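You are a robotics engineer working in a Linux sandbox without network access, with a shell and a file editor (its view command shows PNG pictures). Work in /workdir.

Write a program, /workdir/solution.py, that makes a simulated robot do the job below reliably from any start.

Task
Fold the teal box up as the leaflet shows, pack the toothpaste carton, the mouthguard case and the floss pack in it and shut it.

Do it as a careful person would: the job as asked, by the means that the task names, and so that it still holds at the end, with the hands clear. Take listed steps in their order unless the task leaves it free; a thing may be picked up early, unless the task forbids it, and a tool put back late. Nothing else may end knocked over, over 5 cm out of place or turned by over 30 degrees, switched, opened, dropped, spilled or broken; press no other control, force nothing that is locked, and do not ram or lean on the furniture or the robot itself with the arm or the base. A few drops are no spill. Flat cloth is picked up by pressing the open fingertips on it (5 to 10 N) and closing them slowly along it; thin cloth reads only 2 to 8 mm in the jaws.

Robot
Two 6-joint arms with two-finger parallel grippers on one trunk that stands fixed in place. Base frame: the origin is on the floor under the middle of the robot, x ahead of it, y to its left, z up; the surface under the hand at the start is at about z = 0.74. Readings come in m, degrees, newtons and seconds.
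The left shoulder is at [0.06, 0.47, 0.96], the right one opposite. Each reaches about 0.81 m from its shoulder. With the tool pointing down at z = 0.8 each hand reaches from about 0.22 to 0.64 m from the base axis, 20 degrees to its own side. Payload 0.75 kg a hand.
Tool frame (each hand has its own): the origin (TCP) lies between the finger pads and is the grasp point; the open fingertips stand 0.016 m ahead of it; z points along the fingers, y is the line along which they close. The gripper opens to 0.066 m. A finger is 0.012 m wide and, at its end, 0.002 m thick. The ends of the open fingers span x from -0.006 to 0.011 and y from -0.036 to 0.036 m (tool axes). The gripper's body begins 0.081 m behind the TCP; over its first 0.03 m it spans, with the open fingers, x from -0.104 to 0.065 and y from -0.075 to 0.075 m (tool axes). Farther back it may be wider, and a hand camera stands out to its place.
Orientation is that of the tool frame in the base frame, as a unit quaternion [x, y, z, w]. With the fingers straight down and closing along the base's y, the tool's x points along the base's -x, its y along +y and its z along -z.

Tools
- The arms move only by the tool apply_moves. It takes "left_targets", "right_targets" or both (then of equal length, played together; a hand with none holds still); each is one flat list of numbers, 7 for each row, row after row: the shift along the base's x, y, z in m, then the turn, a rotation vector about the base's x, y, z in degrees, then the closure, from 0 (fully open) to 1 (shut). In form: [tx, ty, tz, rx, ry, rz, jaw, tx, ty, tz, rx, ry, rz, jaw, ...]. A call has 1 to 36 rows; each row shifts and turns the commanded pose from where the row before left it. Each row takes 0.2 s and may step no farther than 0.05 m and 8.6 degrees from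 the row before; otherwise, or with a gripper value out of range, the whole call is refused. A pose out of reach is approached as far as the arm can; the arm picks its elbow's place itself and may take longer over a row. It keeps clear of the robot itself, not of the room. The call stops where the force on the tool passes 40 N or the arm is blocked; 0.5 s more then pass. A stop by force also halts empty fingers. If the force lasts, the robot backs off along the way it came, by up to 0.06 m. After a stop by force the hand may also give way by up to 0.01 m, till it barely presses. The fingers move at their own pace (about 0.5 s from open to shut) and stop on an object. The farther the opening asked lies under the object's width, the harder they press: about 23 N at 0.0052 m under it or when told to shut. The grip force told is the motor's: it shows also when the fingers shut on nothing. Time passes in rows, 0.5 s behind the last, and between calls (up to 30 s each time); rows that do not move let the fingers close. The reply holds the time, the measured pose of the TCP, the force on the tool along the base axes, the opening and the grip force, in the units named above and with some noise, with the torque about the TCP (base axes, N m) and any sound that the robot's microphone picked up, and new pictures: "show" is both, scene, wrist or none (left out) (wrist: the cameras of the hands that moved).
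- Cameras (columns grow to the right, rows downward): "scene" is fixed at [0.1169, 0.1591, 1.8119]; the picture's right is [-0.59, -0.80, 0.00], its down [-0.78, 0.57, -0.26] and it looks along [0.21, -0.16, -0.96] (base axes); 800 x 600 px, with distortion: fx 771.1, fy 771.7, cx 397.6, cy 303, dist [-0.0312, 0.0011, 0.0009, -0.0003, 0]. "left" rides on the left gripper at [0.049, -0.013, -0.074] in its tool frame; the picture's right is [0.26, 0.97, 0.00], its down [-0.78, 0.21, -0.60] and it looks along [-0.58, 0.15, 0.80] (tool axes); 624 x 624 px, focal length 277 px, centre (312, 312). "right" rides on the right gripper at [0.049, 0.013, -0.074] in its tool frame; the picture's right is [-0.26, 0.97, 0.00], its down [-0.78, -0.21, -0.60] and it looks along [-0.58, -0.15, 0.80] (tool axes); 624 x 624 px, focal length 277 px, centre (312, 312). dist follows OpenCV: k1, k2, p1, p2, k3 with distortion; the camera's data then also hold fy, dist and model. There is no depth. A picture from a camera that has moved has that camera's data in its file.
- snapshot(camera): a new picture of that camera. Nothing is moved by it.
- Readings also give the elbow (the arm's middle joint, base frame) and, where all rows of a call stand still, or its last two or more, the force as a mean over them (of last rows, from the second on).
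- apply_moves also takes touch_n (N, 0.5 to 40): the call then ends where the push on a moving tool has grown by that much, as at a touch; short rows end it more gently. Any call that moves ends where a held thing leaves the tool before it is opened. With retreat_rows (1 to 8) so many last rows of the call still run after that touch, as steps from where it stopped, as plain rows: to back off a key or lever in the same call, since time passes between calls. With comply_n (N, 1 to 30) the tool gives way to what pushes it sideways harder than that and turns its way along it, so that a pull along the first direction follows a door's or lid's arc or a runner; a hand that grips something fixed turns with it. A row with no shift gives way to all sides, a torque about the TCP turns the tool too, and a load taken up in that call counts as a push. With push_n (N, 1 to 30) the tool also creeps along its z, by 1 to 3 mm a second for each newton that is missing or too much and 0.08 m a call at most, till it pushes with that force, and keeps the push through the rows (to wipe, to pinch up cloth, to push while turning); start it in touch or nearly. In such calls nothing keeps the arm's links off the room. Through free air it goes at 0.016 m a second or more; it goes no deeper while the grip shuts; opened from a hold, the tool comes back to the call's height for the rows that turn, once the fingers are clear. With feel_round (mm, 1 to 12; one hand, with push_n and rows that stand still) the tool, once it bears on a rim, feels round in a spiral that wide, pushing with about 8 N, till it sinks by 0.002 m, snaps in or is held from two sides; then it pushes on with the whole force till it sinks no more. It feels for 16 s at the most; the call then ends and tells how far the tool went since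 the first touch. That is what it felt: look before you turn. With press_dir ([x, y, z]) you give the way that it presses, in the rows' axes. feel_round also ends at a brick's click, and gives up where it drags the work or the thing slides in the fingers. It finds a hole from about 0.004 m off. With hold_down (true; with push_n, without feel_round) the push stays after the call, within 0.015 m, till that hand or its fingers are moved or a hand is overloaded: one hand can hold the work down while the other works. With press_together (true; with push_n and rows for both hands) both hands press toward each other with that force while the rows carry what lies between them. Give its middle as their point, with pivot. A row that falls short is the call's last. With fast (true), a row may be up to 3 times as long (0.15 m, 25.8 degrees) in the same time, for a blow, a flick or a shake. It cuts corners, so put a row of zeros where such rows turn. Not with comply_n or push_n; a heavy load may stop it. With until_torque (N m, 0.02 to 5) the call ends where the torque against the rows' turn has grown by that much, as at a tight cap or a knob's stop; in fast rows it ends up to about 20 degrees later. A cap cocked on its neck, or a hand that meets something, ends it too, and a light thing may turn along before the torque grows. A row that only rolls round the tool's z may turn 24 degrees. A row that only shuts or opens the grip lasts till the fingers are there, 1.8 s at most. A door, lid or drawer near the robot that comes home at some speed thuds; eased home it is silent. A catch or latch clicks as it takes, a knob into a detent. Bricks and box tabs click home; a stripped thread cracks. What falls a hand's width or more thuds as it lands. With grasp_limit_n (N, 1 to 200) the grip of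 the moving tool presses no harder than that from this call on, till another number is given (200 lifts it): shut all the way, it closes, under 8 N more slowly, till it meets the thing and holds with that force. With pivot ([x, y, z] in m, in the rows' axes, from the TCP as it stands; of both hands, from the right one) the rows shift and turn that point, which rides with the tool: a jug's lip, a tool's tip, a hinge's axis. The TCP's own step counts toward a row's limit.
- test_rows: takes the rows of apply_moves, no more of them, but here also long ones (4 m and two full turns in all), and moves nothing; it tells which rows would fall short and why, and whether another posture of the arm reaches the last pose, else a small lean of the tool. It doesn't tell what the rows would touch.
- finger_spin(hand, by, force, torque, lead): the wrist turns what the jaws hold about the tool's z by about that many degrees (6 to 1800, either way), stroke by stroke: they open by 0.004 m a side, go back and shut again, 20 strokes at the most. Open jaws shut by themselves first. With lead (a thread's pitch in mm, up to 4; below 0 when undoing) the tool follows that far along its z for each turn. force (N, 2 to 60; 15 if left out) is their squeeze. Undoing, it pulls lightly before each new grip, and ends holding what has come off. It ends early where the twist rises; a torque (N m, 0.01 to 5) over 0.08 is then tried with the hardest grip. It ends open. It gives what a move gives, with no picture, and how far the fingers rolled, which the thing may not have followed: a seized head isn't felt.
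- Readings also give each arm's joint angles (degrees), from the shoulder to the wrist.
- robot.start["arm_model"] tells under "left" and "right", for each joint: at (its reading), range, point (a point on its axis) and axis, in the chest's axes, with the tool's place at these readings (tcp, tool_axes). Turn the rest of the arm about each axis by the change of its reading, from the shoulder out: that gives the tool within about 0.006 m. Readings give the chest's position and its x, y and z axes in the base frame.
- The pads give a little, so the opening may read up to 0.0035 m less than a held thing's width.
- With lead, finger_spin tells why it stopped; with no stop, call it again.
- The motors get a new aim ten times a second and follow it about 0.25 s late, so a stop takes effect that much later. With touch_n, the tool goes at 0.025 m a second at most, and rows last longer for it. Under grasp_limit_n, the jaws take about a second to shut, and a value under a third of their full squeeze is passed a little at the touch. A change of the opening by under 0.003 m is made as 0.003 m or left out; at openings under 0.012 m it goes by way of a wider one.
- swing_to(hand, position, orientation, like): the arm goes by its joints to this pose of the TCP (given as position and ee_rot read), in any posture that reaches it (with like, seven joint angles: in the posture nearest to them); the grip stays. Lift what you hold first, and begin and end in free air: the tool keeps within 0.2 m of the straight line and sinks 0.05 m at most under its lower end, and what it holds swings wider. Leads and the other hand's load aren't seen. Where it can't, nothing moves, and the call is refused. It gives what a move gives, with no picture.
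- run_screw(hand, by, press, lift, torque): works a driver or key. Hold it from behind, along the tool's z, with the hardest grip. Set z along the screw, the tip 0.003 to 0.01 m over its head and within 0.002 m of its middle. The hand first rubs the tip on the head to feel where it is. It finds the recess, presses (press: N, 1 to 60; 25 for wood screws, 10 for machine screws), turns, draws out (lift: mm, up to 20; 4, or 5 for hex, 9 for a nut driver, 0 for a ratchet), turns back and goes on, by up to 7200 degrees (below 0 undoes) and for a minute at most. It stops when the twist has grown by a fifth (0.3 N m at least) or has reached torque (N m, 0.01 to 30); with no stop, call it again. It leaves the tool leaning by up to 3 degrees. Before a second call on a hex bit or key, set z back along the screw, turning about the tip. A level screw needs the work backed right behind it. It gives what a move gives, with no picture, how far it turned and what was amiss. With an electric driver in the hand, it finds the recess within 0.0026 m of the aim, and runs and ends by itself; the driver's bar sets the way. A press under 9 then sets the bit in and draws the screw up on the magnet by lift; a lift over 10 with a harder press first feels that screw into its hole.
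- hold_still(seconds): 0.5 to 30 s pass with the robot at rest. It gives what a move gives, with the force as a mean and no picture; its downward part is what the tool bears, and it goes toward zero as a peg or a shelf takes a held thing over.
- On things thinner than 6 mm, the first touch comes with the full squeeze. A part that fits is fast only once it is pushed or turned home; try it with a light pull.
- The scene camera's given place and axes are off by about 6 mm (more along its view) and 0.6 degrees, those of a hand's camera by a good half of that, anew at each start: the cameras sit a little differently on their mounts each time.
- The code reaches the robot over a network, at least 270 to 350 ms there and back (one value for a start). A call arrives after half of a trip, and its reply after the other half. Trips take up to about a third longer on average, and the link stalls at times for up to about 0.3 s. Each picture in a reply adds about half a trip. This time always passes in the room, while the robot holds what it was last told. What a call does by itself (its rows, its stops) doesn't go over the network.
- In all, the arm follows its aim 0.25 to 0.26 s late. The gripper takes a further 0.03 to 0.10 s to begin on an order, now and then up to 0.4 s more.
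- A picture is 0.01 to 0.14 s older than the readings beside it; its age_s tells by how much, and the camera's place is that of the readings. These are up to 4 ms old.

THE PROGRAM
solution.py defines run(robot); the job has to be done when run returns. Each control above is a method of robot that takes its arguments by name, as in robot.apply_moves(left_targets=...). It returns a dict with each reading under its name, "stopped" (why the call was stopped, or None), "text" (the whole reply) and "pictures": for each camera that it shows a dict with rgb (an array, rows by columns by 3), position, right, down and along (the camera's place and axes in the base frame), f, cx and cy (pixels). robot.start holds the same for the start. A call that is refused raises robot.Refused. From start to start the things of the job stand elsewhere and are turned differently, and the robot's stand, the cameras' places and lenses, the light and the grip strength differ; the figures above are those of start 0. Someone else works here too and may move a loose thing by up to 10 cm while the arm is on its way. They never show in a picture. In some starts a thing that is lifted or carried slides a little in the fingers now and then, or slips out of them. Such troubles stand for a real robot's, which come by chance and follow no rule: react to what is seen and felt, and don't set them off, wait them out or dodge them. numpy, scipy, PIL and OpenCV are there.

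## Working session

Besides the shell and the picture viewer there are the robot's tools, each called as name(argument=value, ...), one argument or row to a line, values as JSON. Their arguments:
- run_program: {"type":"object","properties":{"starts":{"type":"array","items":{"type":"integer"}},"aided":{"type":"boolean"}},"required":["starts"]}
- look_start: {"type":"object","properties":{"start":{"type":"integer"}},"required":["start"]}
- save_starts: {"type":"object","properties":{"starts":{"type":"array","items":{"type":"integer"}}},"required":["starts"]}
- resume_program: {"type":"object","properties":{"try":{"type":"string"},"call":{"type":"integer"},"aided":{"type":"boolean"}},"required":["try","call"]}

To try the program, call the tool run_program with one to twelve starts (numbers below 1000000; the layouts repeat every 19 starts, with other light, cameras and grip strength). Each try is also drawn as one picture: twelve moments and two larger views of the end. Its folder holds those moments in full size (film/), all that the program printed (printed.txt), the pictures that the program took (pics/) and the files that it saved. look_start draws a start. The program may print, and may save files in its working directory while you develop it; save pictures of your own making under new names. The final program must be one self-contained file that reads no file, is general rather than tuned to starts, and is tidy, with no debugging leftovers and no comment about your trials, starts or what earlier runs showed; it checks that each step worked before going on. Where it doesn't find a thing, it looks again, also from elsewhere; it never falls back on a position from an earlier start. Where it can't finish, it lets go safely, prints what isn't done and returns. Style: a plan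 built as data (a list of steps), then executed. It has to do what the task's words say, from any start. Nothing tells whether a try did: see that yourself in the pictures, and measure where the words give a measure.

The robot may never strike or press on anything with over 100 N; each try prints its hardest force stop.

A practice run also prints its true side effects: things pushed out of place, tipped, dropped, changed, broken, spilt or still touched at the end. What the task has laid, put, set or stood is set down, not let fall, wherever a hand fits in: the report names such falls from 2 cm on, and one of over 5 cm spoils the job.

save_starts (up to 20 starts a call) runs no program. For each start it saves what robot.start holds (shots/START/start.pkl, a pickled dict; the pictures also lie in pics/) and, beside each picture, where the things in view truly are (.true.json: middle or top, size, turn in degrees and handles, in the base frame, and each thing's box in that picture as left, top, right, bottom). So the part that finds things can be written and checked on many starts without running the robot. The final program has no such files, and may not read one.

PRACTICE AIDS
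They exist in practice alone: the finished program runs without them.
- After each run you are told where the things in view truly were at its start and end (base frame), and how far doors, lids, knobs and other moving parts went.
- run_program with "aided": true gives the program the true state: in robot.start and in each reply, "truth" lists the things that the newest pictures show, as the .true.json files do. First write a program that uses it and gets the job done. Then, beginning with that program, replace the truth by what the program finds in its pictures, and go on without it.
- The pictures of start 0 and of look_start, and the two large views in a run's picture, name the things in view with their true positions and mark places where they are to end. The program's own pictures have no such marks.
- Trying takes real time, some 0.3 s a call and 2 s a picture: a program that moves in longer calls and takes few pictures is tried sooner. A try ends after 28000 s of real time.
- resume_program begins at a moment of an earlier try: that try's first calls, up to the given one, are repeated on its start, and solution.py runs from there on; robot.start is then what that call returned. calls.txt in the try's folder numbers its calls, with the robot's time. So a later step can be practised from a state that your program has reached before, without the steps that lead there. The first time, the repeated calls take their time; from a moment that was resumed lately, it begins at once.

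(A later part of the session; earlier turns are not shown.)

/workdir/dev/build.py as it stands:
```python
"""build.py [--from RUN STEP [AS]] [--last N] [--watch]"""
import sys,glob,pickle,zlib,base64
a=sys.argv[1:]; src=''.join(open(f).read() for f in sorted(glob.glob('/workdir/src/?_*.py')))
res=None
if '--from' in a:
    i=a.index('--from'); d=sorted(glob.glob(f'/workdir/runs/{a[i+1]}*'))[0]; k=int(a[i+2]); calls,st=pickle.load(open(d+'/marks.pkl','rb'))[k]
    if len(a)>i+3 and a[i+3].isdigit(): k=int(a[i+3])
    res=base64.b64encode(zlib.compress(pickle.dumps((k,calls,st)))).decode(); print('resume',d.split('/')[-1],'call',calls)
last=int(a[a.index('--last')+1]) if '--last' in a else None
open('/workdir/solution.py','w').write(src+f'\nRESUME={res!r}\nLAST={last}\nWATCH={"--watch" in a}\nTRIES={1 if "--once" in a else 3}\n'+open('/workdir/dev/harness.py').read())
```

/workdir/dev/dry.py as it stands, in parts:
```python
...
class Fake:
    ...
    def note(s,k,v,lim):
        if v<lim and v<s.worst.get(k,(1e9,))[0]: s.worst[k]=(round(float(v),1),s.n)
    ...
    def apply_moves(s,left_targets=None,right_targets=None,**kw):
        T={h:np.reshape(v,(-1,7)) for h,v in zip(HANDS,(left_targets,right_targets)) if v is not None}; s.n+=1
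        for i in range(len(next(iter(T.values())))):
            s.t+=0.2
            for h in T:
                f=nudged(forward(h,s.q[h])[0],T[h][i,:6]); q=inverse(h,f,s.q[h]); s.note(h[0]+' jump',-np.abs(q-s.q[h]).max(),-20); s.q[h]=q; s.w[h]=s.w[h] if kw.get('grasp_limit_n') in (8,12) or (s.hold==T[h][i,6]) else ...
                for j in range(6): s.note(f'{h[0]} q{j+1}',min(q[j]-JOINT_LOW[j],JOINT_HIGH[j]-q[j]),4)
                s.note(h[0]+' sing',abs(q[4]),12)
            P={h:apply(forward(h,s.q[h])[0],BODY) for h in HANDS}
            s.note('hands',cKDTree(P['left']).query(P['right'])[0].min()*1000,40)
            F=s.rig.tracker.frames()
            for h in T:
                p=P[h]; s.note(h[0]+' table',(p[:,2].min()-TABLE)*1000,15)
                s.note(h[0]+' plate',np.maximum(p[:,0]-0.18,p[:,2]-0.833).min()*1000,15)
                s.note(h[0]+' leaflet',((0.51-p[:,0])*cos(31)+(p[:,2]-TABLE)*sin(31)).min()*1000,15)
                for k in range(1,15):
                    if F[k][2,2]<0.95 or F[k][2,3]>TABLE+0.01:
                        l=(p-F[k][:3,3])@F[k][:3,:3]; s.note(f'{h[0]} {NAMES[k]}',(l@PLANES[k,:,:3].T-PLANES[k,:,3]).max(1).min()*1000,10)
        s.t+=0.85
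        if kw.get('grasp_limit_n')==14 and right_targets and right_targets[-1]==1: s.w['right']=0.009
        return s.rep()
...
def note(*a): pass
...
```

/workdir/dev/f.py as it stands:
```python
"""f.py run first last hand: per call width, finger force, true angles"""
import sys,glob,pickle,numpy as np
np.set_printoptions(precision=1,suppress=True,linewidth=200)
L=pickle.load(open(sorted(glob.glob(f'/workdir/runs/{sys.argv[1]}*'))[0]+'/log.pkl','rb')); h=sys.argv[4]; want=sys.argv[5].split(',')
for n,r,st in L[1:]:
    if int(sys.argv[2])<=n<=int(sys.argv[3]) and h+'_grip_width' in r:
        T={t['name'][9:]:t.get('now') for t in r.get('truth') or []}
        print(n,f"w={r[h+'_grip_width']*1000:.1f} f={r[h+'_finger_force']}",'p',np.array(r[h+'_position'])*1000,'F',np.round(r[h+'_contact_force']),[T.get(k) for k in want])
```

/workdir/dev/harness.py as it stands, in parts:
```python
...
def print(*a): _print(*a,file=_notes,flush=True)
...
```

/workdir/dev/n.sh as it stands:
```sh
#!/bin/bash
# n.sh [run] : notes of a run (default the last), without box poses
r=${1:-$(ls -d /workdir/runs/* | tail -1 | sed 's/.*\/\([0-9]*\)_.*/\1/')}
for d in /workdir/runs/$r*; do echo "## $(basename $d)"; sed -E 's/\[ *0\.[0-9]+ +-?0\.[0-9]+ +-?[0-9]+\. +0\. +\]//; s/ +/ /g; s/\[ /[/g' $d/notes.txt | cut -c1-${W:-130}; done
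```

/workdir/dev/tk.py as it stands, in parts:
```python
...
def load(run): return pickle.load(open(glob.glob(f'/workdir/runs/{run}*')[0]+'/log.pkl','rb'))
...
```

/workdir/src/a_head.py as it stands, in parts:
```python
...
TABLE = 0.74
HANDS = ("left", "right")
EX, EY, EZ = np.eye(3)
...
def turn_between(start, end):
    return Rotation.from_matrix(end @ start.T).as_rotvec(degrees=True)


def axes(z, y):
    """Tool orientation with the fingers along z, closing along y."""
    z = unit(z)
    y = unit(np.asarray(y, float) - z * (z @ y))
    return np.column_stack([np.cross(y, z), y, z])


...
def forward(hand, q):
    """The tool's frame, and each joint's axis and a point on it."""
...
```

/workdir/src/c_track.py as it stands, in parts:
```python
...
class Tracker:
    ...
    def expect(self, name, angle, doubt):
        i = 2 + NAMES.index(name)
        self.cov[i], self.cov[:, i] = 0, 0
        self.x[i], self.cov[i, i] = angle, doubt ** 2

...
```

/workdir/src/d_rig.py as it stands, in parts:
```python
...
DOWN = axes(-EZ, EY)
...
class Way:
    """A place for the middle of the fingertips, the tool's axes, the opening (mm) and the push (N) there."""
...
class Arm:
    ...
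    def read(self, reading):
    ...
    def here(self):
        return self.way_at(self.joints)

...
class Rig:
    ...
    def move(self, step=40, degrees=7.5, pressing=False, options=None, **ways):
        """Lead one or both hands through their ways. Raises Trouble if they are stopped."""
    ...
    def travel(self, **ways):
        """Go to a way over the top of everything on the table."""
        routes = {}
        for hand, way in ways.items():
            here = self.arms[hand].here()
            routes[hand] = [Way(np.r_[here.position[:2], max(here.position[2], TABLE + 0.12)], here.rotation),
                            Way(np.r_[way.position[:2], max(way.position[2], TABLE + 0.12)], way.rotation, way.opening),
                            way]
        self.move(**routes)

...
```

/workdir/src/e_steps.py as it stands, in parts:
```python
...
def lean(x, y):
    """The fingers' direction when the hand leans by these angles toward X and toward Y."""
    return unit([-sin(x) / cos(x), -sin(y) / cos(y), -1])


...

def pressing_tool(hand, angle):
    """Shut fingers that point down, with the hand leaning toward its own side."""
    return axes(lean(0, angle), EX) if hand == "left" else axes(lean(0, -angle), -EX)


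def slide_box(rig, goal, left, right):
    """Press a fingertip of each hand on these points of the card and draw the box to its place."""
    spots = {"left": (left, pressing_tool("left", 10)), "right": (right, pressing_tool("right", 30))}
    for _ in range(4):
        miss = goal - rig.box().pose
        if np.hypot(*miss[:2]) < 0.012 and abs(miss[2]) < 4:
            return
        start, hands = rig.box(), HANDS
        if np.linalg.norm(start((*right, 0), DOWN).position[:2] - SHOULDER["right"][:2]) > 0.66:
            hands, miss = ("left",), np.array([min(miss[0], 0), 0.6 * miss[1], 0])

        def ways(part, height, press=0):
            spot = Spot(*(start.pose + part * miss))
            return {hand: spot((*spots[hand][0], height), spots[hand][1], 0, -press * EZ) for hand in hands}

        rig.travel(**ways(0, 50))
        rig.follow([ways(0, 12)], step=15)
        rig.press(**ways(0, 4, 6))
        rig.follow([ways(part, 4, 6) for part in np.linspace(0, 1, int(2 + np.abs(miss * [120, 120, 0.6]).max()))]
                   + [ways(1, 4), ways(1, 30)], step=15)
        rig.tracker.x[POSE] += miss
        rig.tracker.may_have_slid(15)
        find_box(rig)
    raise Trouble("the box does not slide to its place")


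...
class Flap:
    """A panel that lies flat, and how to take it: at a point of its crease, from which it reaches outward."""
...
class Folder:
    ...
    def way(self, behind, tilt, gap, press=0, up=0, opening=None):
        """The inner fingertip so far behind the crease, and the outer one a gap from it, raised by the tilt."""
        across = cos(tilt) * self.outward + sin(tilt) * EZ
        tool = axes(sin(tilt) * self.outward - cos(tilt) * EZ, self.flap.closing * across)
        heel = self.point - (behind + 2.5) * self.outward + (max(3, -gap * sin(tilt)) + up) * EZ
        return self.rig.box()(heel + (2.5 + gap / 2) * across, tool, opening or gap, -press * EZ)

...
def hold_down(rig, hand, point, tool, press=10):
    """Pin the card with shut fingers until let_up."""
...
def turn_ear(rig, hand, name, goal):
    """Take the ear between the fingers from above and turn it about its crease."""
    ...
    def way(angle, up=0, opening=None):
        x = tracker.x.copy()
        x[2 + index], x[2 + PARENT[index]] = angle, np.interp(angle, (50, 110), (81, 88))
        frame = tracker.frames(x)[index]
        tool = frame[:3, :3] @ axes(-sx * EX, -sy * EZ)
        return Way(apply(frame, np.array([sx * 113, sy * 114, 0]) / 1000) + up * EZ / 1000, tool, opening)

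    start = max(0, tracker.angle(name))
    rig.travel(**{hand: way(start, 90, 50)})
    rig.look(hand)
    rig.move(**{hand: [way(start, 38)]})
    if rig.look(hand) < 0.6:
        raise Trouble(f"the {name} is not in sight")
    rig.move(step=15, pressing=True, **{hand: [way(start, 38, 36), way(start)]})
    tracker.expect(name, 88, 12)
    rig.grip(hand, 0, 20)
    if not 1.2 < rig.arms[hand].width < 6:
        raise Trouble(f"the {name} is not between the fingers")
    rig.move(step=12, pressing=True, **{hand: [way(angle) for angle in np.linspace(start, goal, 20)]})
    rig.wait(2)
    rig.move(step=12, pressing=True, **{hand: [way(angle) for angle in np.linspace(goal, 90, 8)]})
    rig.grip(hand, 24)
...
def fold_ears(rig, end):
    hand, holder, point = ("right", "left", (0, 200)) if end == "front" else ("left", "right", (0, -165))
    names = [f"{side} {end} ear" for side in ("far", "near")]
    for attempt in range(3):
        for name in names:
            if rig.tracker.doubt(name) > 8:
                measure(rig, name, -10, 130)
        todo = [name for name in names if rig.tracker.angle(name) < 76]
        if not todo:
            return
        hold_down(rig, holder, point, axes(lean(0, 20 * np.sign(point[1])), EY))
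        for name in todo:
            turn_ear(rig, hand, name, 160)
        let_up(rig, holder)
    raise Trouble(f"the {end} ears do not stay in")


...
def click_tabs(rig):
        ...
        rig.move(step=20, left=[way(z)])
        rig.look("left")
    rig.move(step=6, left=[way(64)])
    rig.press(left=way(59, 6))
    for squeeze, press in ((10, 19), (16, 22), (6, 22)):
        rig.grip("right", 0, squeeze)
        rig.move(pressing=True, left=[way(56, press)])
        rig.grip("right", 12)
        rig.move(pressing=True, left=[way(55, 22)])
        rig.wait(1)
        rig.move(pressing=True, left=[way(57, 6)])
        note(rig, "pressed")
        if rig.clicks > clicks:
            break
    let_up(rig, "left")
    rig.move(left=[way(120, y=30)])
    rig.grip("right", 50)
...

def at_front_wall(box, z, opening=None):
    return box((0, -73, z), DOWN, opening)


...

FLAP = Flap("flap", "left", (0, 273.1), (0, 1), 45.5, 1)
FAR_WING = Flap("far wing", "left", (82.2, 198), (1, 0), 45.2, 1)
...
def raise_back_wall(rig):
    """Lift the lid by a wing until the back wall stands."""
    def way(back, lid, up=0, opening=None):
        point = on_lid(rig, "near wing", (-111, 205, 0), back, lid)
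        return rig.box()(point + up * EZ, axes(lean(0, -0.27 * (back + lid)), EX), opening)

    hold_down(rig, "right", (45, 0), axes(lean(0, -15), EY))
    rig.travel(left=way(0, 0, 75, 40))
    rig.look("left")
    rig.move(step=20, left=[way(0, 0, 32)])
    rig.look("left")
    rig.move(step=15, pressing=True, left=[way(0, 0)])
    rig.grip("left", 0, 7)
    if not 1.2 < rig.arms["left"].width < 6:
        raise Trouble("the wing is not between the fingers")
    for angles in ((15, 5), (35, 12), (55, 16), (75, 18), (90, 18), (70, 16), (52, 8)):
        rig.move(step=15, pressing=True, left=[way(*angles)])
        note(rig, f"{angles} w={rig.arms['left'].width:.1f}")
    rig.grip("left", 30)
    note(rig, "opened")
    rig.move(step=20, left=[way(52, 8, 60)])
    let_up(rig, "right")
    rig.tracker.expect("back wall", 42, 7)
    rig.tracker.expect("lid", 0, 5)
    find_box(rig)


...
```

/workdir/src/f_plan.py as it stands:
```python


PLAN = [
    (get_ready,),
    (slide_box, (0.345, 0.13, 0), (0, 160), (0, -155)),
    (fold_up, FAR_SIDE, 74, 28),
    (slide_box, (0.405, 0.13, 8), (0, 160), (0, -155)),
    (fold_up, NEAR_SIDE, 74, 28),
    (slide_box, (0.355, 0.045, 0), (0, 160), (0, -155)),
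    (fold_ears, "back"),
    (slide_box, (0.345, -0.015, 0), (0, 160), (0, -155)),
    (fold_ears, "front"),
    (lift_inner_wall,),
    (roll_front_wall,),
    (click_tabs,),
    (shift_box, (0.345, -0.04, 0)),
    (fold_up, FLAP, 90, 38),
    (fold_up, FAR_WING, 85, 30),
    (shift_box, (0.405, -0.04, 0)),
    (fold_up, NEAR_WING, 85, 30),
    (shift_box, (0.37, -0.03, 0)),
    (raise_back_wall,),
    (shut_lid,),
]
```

```bash
cd /workdir && sed -i 's/-0.27 \* (back + lid)/-0.2 * (back + lid)/; s/hold_down(rig, "right", (45, 0), axes(lean(0, -15), EY))/hold_down(rig, "right", (45, -25), axes(lean(0, -10), EX))/' src/e_steps.py && sed -i 's/(0.37, -0.03, 0)/(0.36, 0.015, 0)/' src/f_plan.py && python3 dev/dry.py 17; python3 dev/build.py --from 044_start0 17 --once
```

```text
17 shift_box  t=803 {}
18 raise_back_wall  t=841 {'r q6': (-53.5, 3), 'hands': (17.4, 12)}
19 shut_lid  t=883 {'l flap': (2.4, 8), 'hands': (14.3, 20)}
resume 044_start0 call 636
```

```bash
cd /workdir && python3 - <<'E'
p='src/d_rig.py'; s=open(p).read()
a=s.index('            routes[hand] = [Way(np.r_[here'); b=s.index('        self.move(**routes)')
s=s[:a]+'''            up, over = (np.r_[w.position[:2], max(w.position[2], TABLE + 0.12)] for w in (here, way))
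            routes[hand] = [Way(up, here.rotation), Way(over, way.rotation, way.opening), way]
            if np.linalg.norm(turn_between(here.rotation, way.rotation)) > 140:
                routes[hand].insert(1, Way((up + over) / 2, DOWN))
'''+s[b:]
open(p,'w').write(s)
E
python3 dev/dry.py 17; python3 dev/build.py --from 044_start0 17 --once
```

```text
17 shift_box  t=803 {}
18 raise_back_wall  t=842 {'hands': (17.4, 12)}
19 shut_lid  t=883 {'l flap': (2.4, 8), 'hands': (14.3, 20)}
resume 044_start0 call 636
```

resume_program(
  try="044_start0",
  call=636,
  aided=true,
)

```text
start 0: the program ran to its end; ended at 1248 s after 24 calls; force stops 0; side effects: wj kit is still touched; wj kit left dust is still touched; wj kit flap is still touched; picture: runs/045_start0/film.png
truly, at the start (base frame, m): teal box middle [0.332, 0.114, 0.741], turned -10.0 degrees; toothpaste carton middle [0.253, -0.136, 0.753], turned -16.0 degrees; teal box inside top [0.332, 0.116, 0.743], turned -10.0 degrees; mouthguard case middle [0.487, -0.256, 0.752], turned 124.0 degrees; floss pack middle [0.434, -0.159, 0.75], turned -126.0 degrees; teal box back wall middle [0.35, 0.216, 0.741], turned to -0.0 degrees (shut 90.0, open 0.0); teal box front wall middle [0.313, 0.013, 0.741], turned to -0.0 degrees (shut 90.0, open 0.0); teal box left side middle [0.22, 0.134, 0.741], turned to -0.0 degrees (shut 90.0, open 0.0); teal box right side middle [0.443, 0.094, 0.741], turned to -0.0 degrees (shut 90.0, open 0.0); teal box wall top middle [0.308, -0.017, 0.741], turned to -0.0 degrees (shut 90.0, open 0.0); teal box left back ear middle [0.239, 0.235, 0.741], turned to 0.0 degrees (shut 90.0, open 0.0); teal box right back ear middle [0.461, 0.195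, 0.741], turned to 0.0 degrees (shut 90.0, open 0.0); teal box left front ear middle [0.202, 0.034, 0.741], turned to -0.0 degrees (shut 90.0, open 0.0); teal box right front ear middle [0.425, -0.007, 0.741], turned to -0.0 degrees (shut 90.0, open 0.0); teal box inner wall middle [0.303, -0.046, 0.741], turned to -0.0 degrees (shut 90.0, open 0.0); teal box lid middle [0.367, 0.313, 0.741], turned to 0.0 degrees (shut 90.0, open 0.0)
truly, at the end (base frame, m): teal box middle [0.356, 0.013, 0.741], turned 0.0 degrees; toothpaste carton middle [0.224, -0.175, 0.753], turned -57.0 degrees; teal box inside top [0.356, 0.015, 0.743], turned 0.0 degrees; mouthguard case middle [0.497, -0.268, 0.752], turned 121.0 degrees; floss pack middle [0.447, -0.23, 0.75], turned -52.0 degrees; teal box left lid wing middle [0.275, 0.082, 0.867], turned to 91.2 degrees (shut 90.0, open 0.0); teal box right side middle [0.444, 0.012, 0.768], turned to 88.5 degrees (shut 90.0, open 0.0); teal box inner wall middle [0.356, -0.057, 0.77], turned to 100.2 degrees (shut 90.0, open 0.0); teal box wall top middle [0.356, -0.061, 0.795], turned to 78.9 degrees (shut 90.0, open 0.0); teal box lid middle [0.357, 0.102, 0.864], turned to 18.3 degrees (shut 90.0, open 0.0); teal box lid flap middle [0.357, 0.077, 0.932], turned to 97.5 degrees (shut 90.0, open 0.0); teal box right back ear middle [0.415, 0.086, 0.769], turned to 88.3 degrees (shut 90.0, open 0.0); teal box left front ear middle [0.298, -0.06, 0.769], turned to 89.9 degrees (shut 90.0, open 0.0); teal box left side middle [0.269, 0.014, 0.768], turned to 88.5 degrees (shut 90.0, open 0.0); teal box left back ear middle [0.299, 0.087, 0.769], turned to 88.3 degrees (shut 90.0, open 0.0); teal box back wall middle [0.357, 0.097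, 0.767], turned to 73.9 degrees (shut 90.0, open 0.0)
truly, parts that move: teal box back wall turns from 90 (shut) to 0 (open) degrees: -0 at the start, -1.6 to 73.9 on the way, 73.9 at the end; teal box front wall turns from 90 (shut) to 0 (open) degrees: -0 at the start, -0 to 90.5 on the way, 89.6 at the end; teal box left side turns from 90 (shut) to 0 (open) degrees: -0 at the start, -0 to 89.3 on the way, 88.5 at the end; teal box right side turns from 90 (shut) to 0 (open) degrees: -0 at the start, -0 to 89.3 on the way, 88.5 at the end; teal box wall top turns from 90 (shut) to 0 (open) degrees: -0 at the start, -0 to 89.9 on the way, 78.9 at the end; teal box left back ear turns from 90 (shut) to 0 (open) degrees: 0 at the start, 0 to 88.3 on the way, 88.3 at the end; teal box right back ear turns from 90 (shut) to 0 (open) degrees: 0 at the start, 0 to 88.3 on the way, 88.3 at the end; teal box left front ear turns from 90 (shut) to 0 (open) degrees: -0 at the start, -0 to 90.1 on the way, 89.9 at the end
```

```bash
cd /workdir && W=170 dev/n.sh | grep -v "see .* 0.9\|see .* 1.00"
```

```text
## 045_start0
== 17 shift_box call 636 t=1197.5
== 18 raise_back_wall call 645 t=None
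 656 (15, 5) w=2.6 ns=89 fs=89 nfe=90 ffe=90 nbe=79 fbe=78 front=90 top=84 inner=95 lid=4 nw=89 fw=91 flap=96
 657 (35, 12) w=2.8 [0.355 0.012 0. 2. ] lid=26
 658 (55, 16) w=2.9 [0.356 0.013 -1. 5. ] nbe=81 fbe=81 top=80 inner=100 lid=44 nw=90
 659 (75, 18) w=2.8 nbe=88 fbe=88 lid=18
660 REACH row 2 (row 2: the arm would meet the other arm; short by 0.01 m and 1.0 degrees)
 660 TROUBLE a place is out of reach ['raise_back_wall', 'move', 'move'] 
```

```bash
cd /workdir && python3 dev/f.py 045 640 660 right "back wall,lid,wall top" | cut -c1-110; python3 dev/f.py 045 654 660 left "back wall,lid,wall top" | cut -c1-110; python3 - <<'E'
import pickle
for run in ('044_start0',):
    L=pickle.load(open(f'/workdir/runs/{run}/log.pkl','rb')); last=None
    for n,r,st in L[1:]:
        T={t['name'][9:]:t.get('now') for t in r.get('truth') or []}
        v=T.get('wall top')
        if v is not None and (last is None or abs(v-last)>0.45) and n>370: print(n,r.get('time_s'),v,end=' | '); last=v
E
```

```text
640 w=8.8 f=13.2 p [ 415.4 -114.6  780.4] F [ 1. -1.  6.] [-0.0, 0.0, 85.7]
641 w=8.8 f=12.9 p [360.  -61.  783.1] F [-11. -17.   3.] [-0.3, 0.0, 85.7]
642 w=39.8 f=0.1 p [359.  -60.1 783.2] F [-6. -8.  3.] [-0.1, 0.1, 84.2]
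643 w=39.8 f=0.1 p [360.1 -58.2 828.7] F [-1. -2. -9.] [-0.1, 0.1, 84.2]
644 w=39.8 f=0.1 p [ 268.1 -498.5 1049.1] F [ 3.  2. -9.] [None, None, None]
646 w=0.0 f=18.0 p [399.3 -18.5 822.6] F [-1. -2.  5.] [-0.1, 0.1, 84.2]
648 w=0.0 f=17.9 p [399.1 -18.9 768.4] F [3. 5. 4.] [-0.1, 0.1, 84.2]
649 w=0.0 f=17.6 p [399.7 -20.2 757.5] F [-15. -19.  23.] [0.0, -0.0, 84.2]
650 w=0.0 f=17.8 p [400.1 -19.6 757.6] F [-11. -16.  22.] [0.0, -0.0, 84.2]
652 w=0.0 f=18.1 p [400.3 -19.3 757.6] F [ -9. -14.  22.] [None, -0.0, 84.2]
654 w=0.0 f=17.9 p [400.4 -19.1 757.6] F [ -9. -13.  23.] [None, -0.0, 84.2]
655 w=0.0 f=18.0 p [400.4 -18.6 757.4] F [ -7. -11.  22.] [None, -0.0, 84.2]
656 w=0.0 f=18.3 p [400.6 -18.4 757.4] F [ -6. -10.  21.] [None, 4.0, 84.2]
657 w=0.0 f=18.6 p [401.3 -18.  758.4] F [ -7. -10.  25.] [None, 26.0, 82.7]
658 w=0.0 f=18.2 p [401.8 -17.6 761. ] F [ -6. -10.  27.] [None, 44.3, 79.5]
659 w=0.0 f=18.4 p [401.9 -17.4 757.5] F [-4. -7. 20.] [None, 17.5, 78.9]
660 w=0.0 f=17.9 p [401.9 -17.3 757.5] F [-4. -6. 21.] [None, 18.3, 78.9]
654 w=39.4 f=0.1 p [272.7 217.4 786.1] F [ 2. -2.  6.] [None, -0.0, 84.2]
655 w=2.5 f=7.4 p [272.2 217.8 784. ] F [-2.  2.  2.] [None, -0.0, 84.2]
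656 w=2.6 f=6.2 p [272.1 200.4 822.6] F [  2.   0. -12.] [None, 4.0, 84.2]
657 w=2.8 f=7.0 p [273.6 162.2 857.5] F [-7. 14. -6.] [None, 26.0, 82.7]
658 w=2.9 f=6.7 p [275.8 117.1 878.6] F [-8. 18. -7.] [None, 44.3, 79.5]
659 w=2.8 f=6.8 p [275.8  65.9 883.9] F [-11.  21.   0.] [None, 17.5, 78.9]
660 w=2.7 f=5.8 p [276.5  52.8 881. ] F [-11.  22.   0.] [None, 18.3, 78.9]
371 715.5 68.6 | 374 720.4 82.7 | 375 721.5 84.5 | 376 723.4 89.9 | 387 744.6 89.3 | 389 748.6 87.7 | 563 1068.0 85.8 | 
```

```bash
cd /workdir && python3 - <<'E'
p='dev/dry.py'; s=open(p).read()
s=s.replace('''            s.note('hands',cKDTree(P['left']).query(P['right'])[0].min()*1000,40)
''','''            s.note('hands',cKDTree(P['left']).query(P['right'])[0].min()*1000,40)
            A={h:np.linspace(*forward(h,s.q[h])[2][[2,3]],12) for h in HANDS}
            s.note('forearm',min(cKDTree(P[a]).query(A[b])[0].min() for a,b in (HANDS,HANDS[::-1]))*1000-40,40)
''')
open(p,'w').write(s)
p='src/e_steps.py'; s=open(p).read()
# slides: the pressing places are data
a=s.index('def pressing_tool'); b=s.index('    for _ in range(4):\n        miss = goal')
s=s[:a]+'''ON_BLANK = {"left": ((0, 160), axes(lean(0, 10), EX)), "right": ((0, -155), axes(lean(0, -30), -EX))}
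ON_TRAY = {"left": ((0, 190), axes(lean(0, 10), EY)), "right": ((0, 0), axes(lean(0, -12), EY))}


def slide_box(rig, goal, spots):
    """Press a fingertip of each hand on the card and draw the box to its place."""
'''+s[b:]
s=s.replace("start((*right, 0), DOWN)",'start((*spots["right"][0], 0), DOWN)')
s=s.replace("rig.travel(**ways(0, 50))","rig.travel(**ways(0, 65))")
a=s.index('def at_front_wall'); b=s.index('FLAP = Flap("flap"')
s=s[:a]+s[b:]
s=s.replace("axes(lean(0, -0.2 * (back + lid)), EX), opening)","axes(lean(0, -0.22 * (back + lid)), -EX), opening)")
s=s.replace('hold_down(rig, "right", (45, -25), axes(lean(0, -10), EX))','hold_down(rig, "right", (45, -5), axes(lean(0, -12), EY))')
s=s.replace("np.array([sx * 113, sy * 114, 0])","np.array([sx * 120, sy * 120, 0])").replace("turn_ear(rig, hand, name, 160)","turn_ear(rig, hand, name, 168)")
s=s.replace("way(start, 38)","way(start, 31)").replace("way(start, 38, 36)","way(start, 31, 36)")
s=s.replace("[way(55, 22)]","[way(55, 24)]")
open(p,'w').write(s)
p='src/f_plan.py'; s=open(p).read()
s=s.replace(", (0, 160), (0, -155))",", ON_BLANK)")
import re
s=re.sub(r"\(shift_box, (\([^)]*\))\)",r"(slide_box, \1, ON_TRAY)",s)
s=s.replace("(0.36, 0.015, 0)","(0.35, 0.005, 0)")
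open(p,'w').write(s)
E
python3 dev/dry.py 5; cat src/f_plan.py
```

```text
5 slide_box  t=227 {}
6 fold_ears  t=291 {'hands': (37.3, 17)}
7 slide_box  t=305 {}
8 fold_ears  t=369 {}
9 lift_inner_wall  t=423 {}
10 roll_front_wall  t=463 {'hands': (25.3, 17)}
11 click_tabs  t=490 {'hands': (19.6, 1), 'forearm': (18.5, 2)}
12 slide_box  t=504 {}
13 fold_up flap t=594 {}
14 fold_up far wing t=684 {}
15 slide_box  t=698 {}
16 fold_up near wing t=787 {'l far wing': (3.8, 54)}
17 slide_box  t=802 {}
18 raise_back_wall  t=841 {'hands': (21.3, 12), 'forearm': (4.1, 12)}
19 shut_lid  t=882 {'l flap': (2.4, 8), 'hands': (14.3, 20)}


PLAN = [
    (get_ready,),
    (slide_box, (0.345, 0.13, 0), ON_BLANK),
    (fold_up, FAR_SIDE, 74, 28),
    (slide_box, (0.405, 0.13, 8), ON_BLANK),
    (fold_up, NEAR_SIDE, 74, 28),
    (slide_box, (0.355, 0.045, 0), ON_BLANK),
    (fold_ears, "back"),
    (slide_box, (0.345, -0.015, 0), ON_BLANK),
    (fold_ears, "front"),
    (lift_inner_wall,),
    (roll_front_wall,),
    (click_tabs,),
    (slide_box, (0.345, -0.04, 0), ON_TRAY),
    (fold_up, FLAP, 90, 38),
    (fold_up, FAR_WING, 85, 30),
    (slide_box, (0.405, -0.04, 0), ON_TRAY),
    (fold_up, NEAR_WING, 85, 30),
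    (slide_box, (0.35, 0.005, 0), ON_TRAY),
    (raise_back_wall,),
    (shut_lid,),
]
```

```bash
cd /workdir && python3 - <<'E'
p='src/e_steps.py'; s=open(p).read()
s=s.replace("-0.22 * (back + lid)","-0.15 * (back + lid)").replace('(45, -5), axes(lean(0, -12), EY))','(45, 15), axes(lean(0, -20), EY))')
s=s.replace("(-111, 205, 0)","(-112, 196, 0)").replace("(55, 16), (75, 18), (90, 18), (70, 16), (52, 8))","(55, 14), (70, 14), (82, 12), (68, 10), (48, 6))").replace("way(52, 8, 60)","way(48, 6, 60)")
s=s.replace('rig.tracker.expect("back wall", 42, 7)','rig.tracker.expect("back wall", 38, 7)')
open(p,'w').write(s)
E
python3 dev/dry.py 17; python3 dev/build.py --from 044_start0 17 --once
```

```text
17 slide_box  t=802 {}
18 raise_back_wall  t=840 {'hands': (26.1, 12), 'forearm': (36.8, 12)}
19 shut_lid  t=881 {'l flap': (6.9, 8), 'hands': (14.3, 20)}
resume 044_start0 call 636
```

resume_program(
  try="044_start0",
  call=636,
  aided=true,
)

```text
start 0: the program ran to its end; ended at 1317 s after 57 calls; force stops 1, the hardest at 40 N; side effects: wj kit roll is still touched; wj kit lid is still touched; picture: runs/046_start0/film.png
truly, at the start (base frame, m): teal box middle [0.332, 0.114, 0.741], turned -10.0 degrees; toothpaste carton middle [0.253, -0.136, 0.753], turned -16.0 degrees; teal box inside top [0.332, 0.116, 0.743], turned -10.0 degrees; mouthguard case middle [0.487, -0.256, 0.752], turned 124.0 degrees; floss pack middle [0.434, -0.159, 0.75], turned -126.0 degrees; teal box back wall middle [0.35, 0.216, 0.741], turned to -0.0 degrees (shut 90.0, open 0.0); teal box front wall middle [0.313, 0.013, 0.741], turned to -0.0 degrees (shut 90.0, open 0.0); teal box left side middle [0.22, 0.134, 0.741], turned to -0.0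 degrees (shut 90.0, open 0.0); teal box right side middle [0.443, 0.094, 0.741], turned to -0.0 degrees (shut 90.0, open 0.0); teal box wall top middle [0.308, -0.017, 0.741], turned to -0.0 degrees (shut 90.0, open 0.0); teal box left back ear middle [0.239, 0.235, 0.741], turned to 0.0 degrees (shut 90.0, open 0.0); teal box right back ear middle [0.461, 0.195, 0.741], turned to 0.0 degrees (shut 90.0, open 0.0); teal box left front ear middle [0.202, 0.034, 0.741], turned to -0.0 degrees (shut 90.0, open 0.0); teal box right front ear middle [0.425, -0.007, 0.741], turned to -0.0 degrees (shut 90.0, open 0.0); teal box inner wall middle [0.303, -0.046, 0.741], turned to -0.0 degrees (shut 90.0, open 0.0); teal box lid middle [0.367, 0.313, 0.741], turned to 0.0 degrees (shut 90.0, open 0.0)
truly, at the end (base frame, m): teal box middle [0.358, -0.004, 0.741], turned 8.0 degrees; toothpaste carton middle [0.224, -0.175, 0.753], turned -57.0 degrees; mouthguard case middle [0.497, -0.268, 0.752], turned 121.0 degrees; floss pack middle [0.447, -0.23, 0.75], turned -52.0 degrees; teal box lid flap middle [0.366, -0.067, 0.821], turned to 96.7 degrees (shut 90.0, open 0.0); teal box wall top middle [0.368, -0.077, 0.794], turned to 90.6 degrees (shut 90.0, open 0.0); teal box front wall middle [0.368, -0.081, 0.768], turned to 89.5 degrees (shut 90.0, open 0.0); teal box inner wall middle [0.367, -0.073, 0.768], turned to 88.6 degrees (shut 90.0, open 0.0); teal box lid middle [0.356, 0.004, 0.819], turned to 70.0 degrees (shut 90.0, open 0.0); teal box left lid wing middle [0.277, -0.017, 0.801], turned to 90.8 degrees (shut 90.0, open 0.0); teal box right side middle [0.444, 0.008, 0.768], turned to 89.4 degrees (shut 90.0, open 0.0); teal box left side middle [0.272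, -0.016, 0.768], turned to 89.4 degrees (shut 90.0, open 0.0); teal box back wall middle [0.347, 0.071, 0.768], turned to 90.4 degrees (shut 90.0, open 0.0); leaflet middle [0.645, 0.077, 0.873], turned -96.0 degrees
truly, parts that move: teal box back wall turns from 90 (shut) to 0 (open) degrees: -0 at the start, -0 to 90.6 on the way, 90.4 at the end; teal box front wall turns from 90 (shut) to 0 (open) degrees: -0 at the start, -0 to 90.6 on the way, 89.5 at the end; teal box left side turns from 90 (shut) to 0 (open) degrees: -0 at the start, -0 to 89.4 on the way, 89.4 at the end; teal box right side turns from 90 (shut) to 0 (open) degrees: -0 at the start, -0 to 89.4 on the way, 89.4 at the end; teal box wall top turns from 90 (shut) to 0 (open) degrees: -0 at the start, -0 to 90.6 on the way, 90.6 at the end; teal box left back ear turns from 90 (shut) to 0 (open) degrees: 0 at the start, 0 to 90.2 on the way, 90 at the end; teal box right back ear turns from 90 (shut) to 0 (open) degrees: 0 at the start, 0 to 88.2 on the way, 85.6 at the end; teal box left front ear turns from 90 (shut) to 0 (open) degrees: -0 at the start, -0 to 90.8 on the way, 90.7 at the end
```

```bash
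cd /workdir && W=170 dev/n.sh | grep -v "see .* 0.9\|see .* 1.00"
```

```text
## 046_start0
== 17 slide_box call 636 t=1197.5
== 18 raise_back_wall call 650 t=None
 662 (15, 5) w=2.7 ns=89 fs=89 nbe=79 fbe=78 front=90 top=86 inner=94 back=16 lid=3 nw=91 fw=91 flap=96
 663 (35, 12) w=2.7 [0.358 0.003 2. 1. ] top=80 inner=99 back=23 lid=24 nw=89
 664 (55, 14) w=2.6 nbe=86 fbe=86 top=77 inner=102 back=50 lid=17 nw=91
 665 (70, 14) w=2.8 back=64 lid=14
 666 (82, 12) w=2.9 nbe=88 fbe=88 back=73 lid=11 flap=98
667 STOP stopped in row 3 (left hand): the held thing left the tool; the commanded pose is now the measured one
 668 (68, 10) w=0.1 nbe=79 fbe=79 back=19
 669 (48, 6) w=0.1 
 670 opened 
 674 see scene 0.82 d[1. 0.2 -0.1] top=77(90) inner=102(90) back=19(30) lid=10(-6)
== 19 shut_lid call 674 t=None
 676 see right 0.88 d[1. 0.2 -0.1] top=77(90) inner=102(90) back=19(29) lid=10(-4)
 682 (45, 5, 55) F=[0. 2. -11.] nfe=91 back=23 lid=37
 683 (65, 15, 55) F=[-0. 2. -7.] fbe=86 lid=42
 684 (78, 30, 50) F=[-8. 9. 1.] nbe=88 back=66 lid=46
 685 (84, 45, 45) F=[-7. 11. 3.] back=77 lid=54
 686 (87, 58, 40) F=[-9. 11. 2.] nbe=89 back=86 lid=57
 687 (87, 68, 35) F=[-9. 12. 2.] back=90 lid=62 flap=97
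 688 (87, 74, 35) F=[-8. 12. 3.] lid=68
 689 (88, 80, 30) F=[-13. 22. 12.] [0.359 0.005 2. 1. ] lid=70
 690 (90, 86, 30) F=[-14. 24. 22.] [0.36 0.002 4. 5. ] top=81 inner=98
 691 (90, 90, 30) F=[-5. 10. 28.] [0.36 0.002 4. 7. ] top=88 inner=92
 692 5 F=[-4. 9. 33.] [0.36 0.002 5. 7. ] top=90 inner=90
693 STOP stopped in row 1 (left hand): the force on the tool passed its limit at 40 N (the readings are from after the stop); the commanded pose is now the mea
 693 TROUBLE stopped in row 1 (left hand): the force on the tool passed its limit at 40 N (th ['shut_lid', 'move', 'move'] 
```

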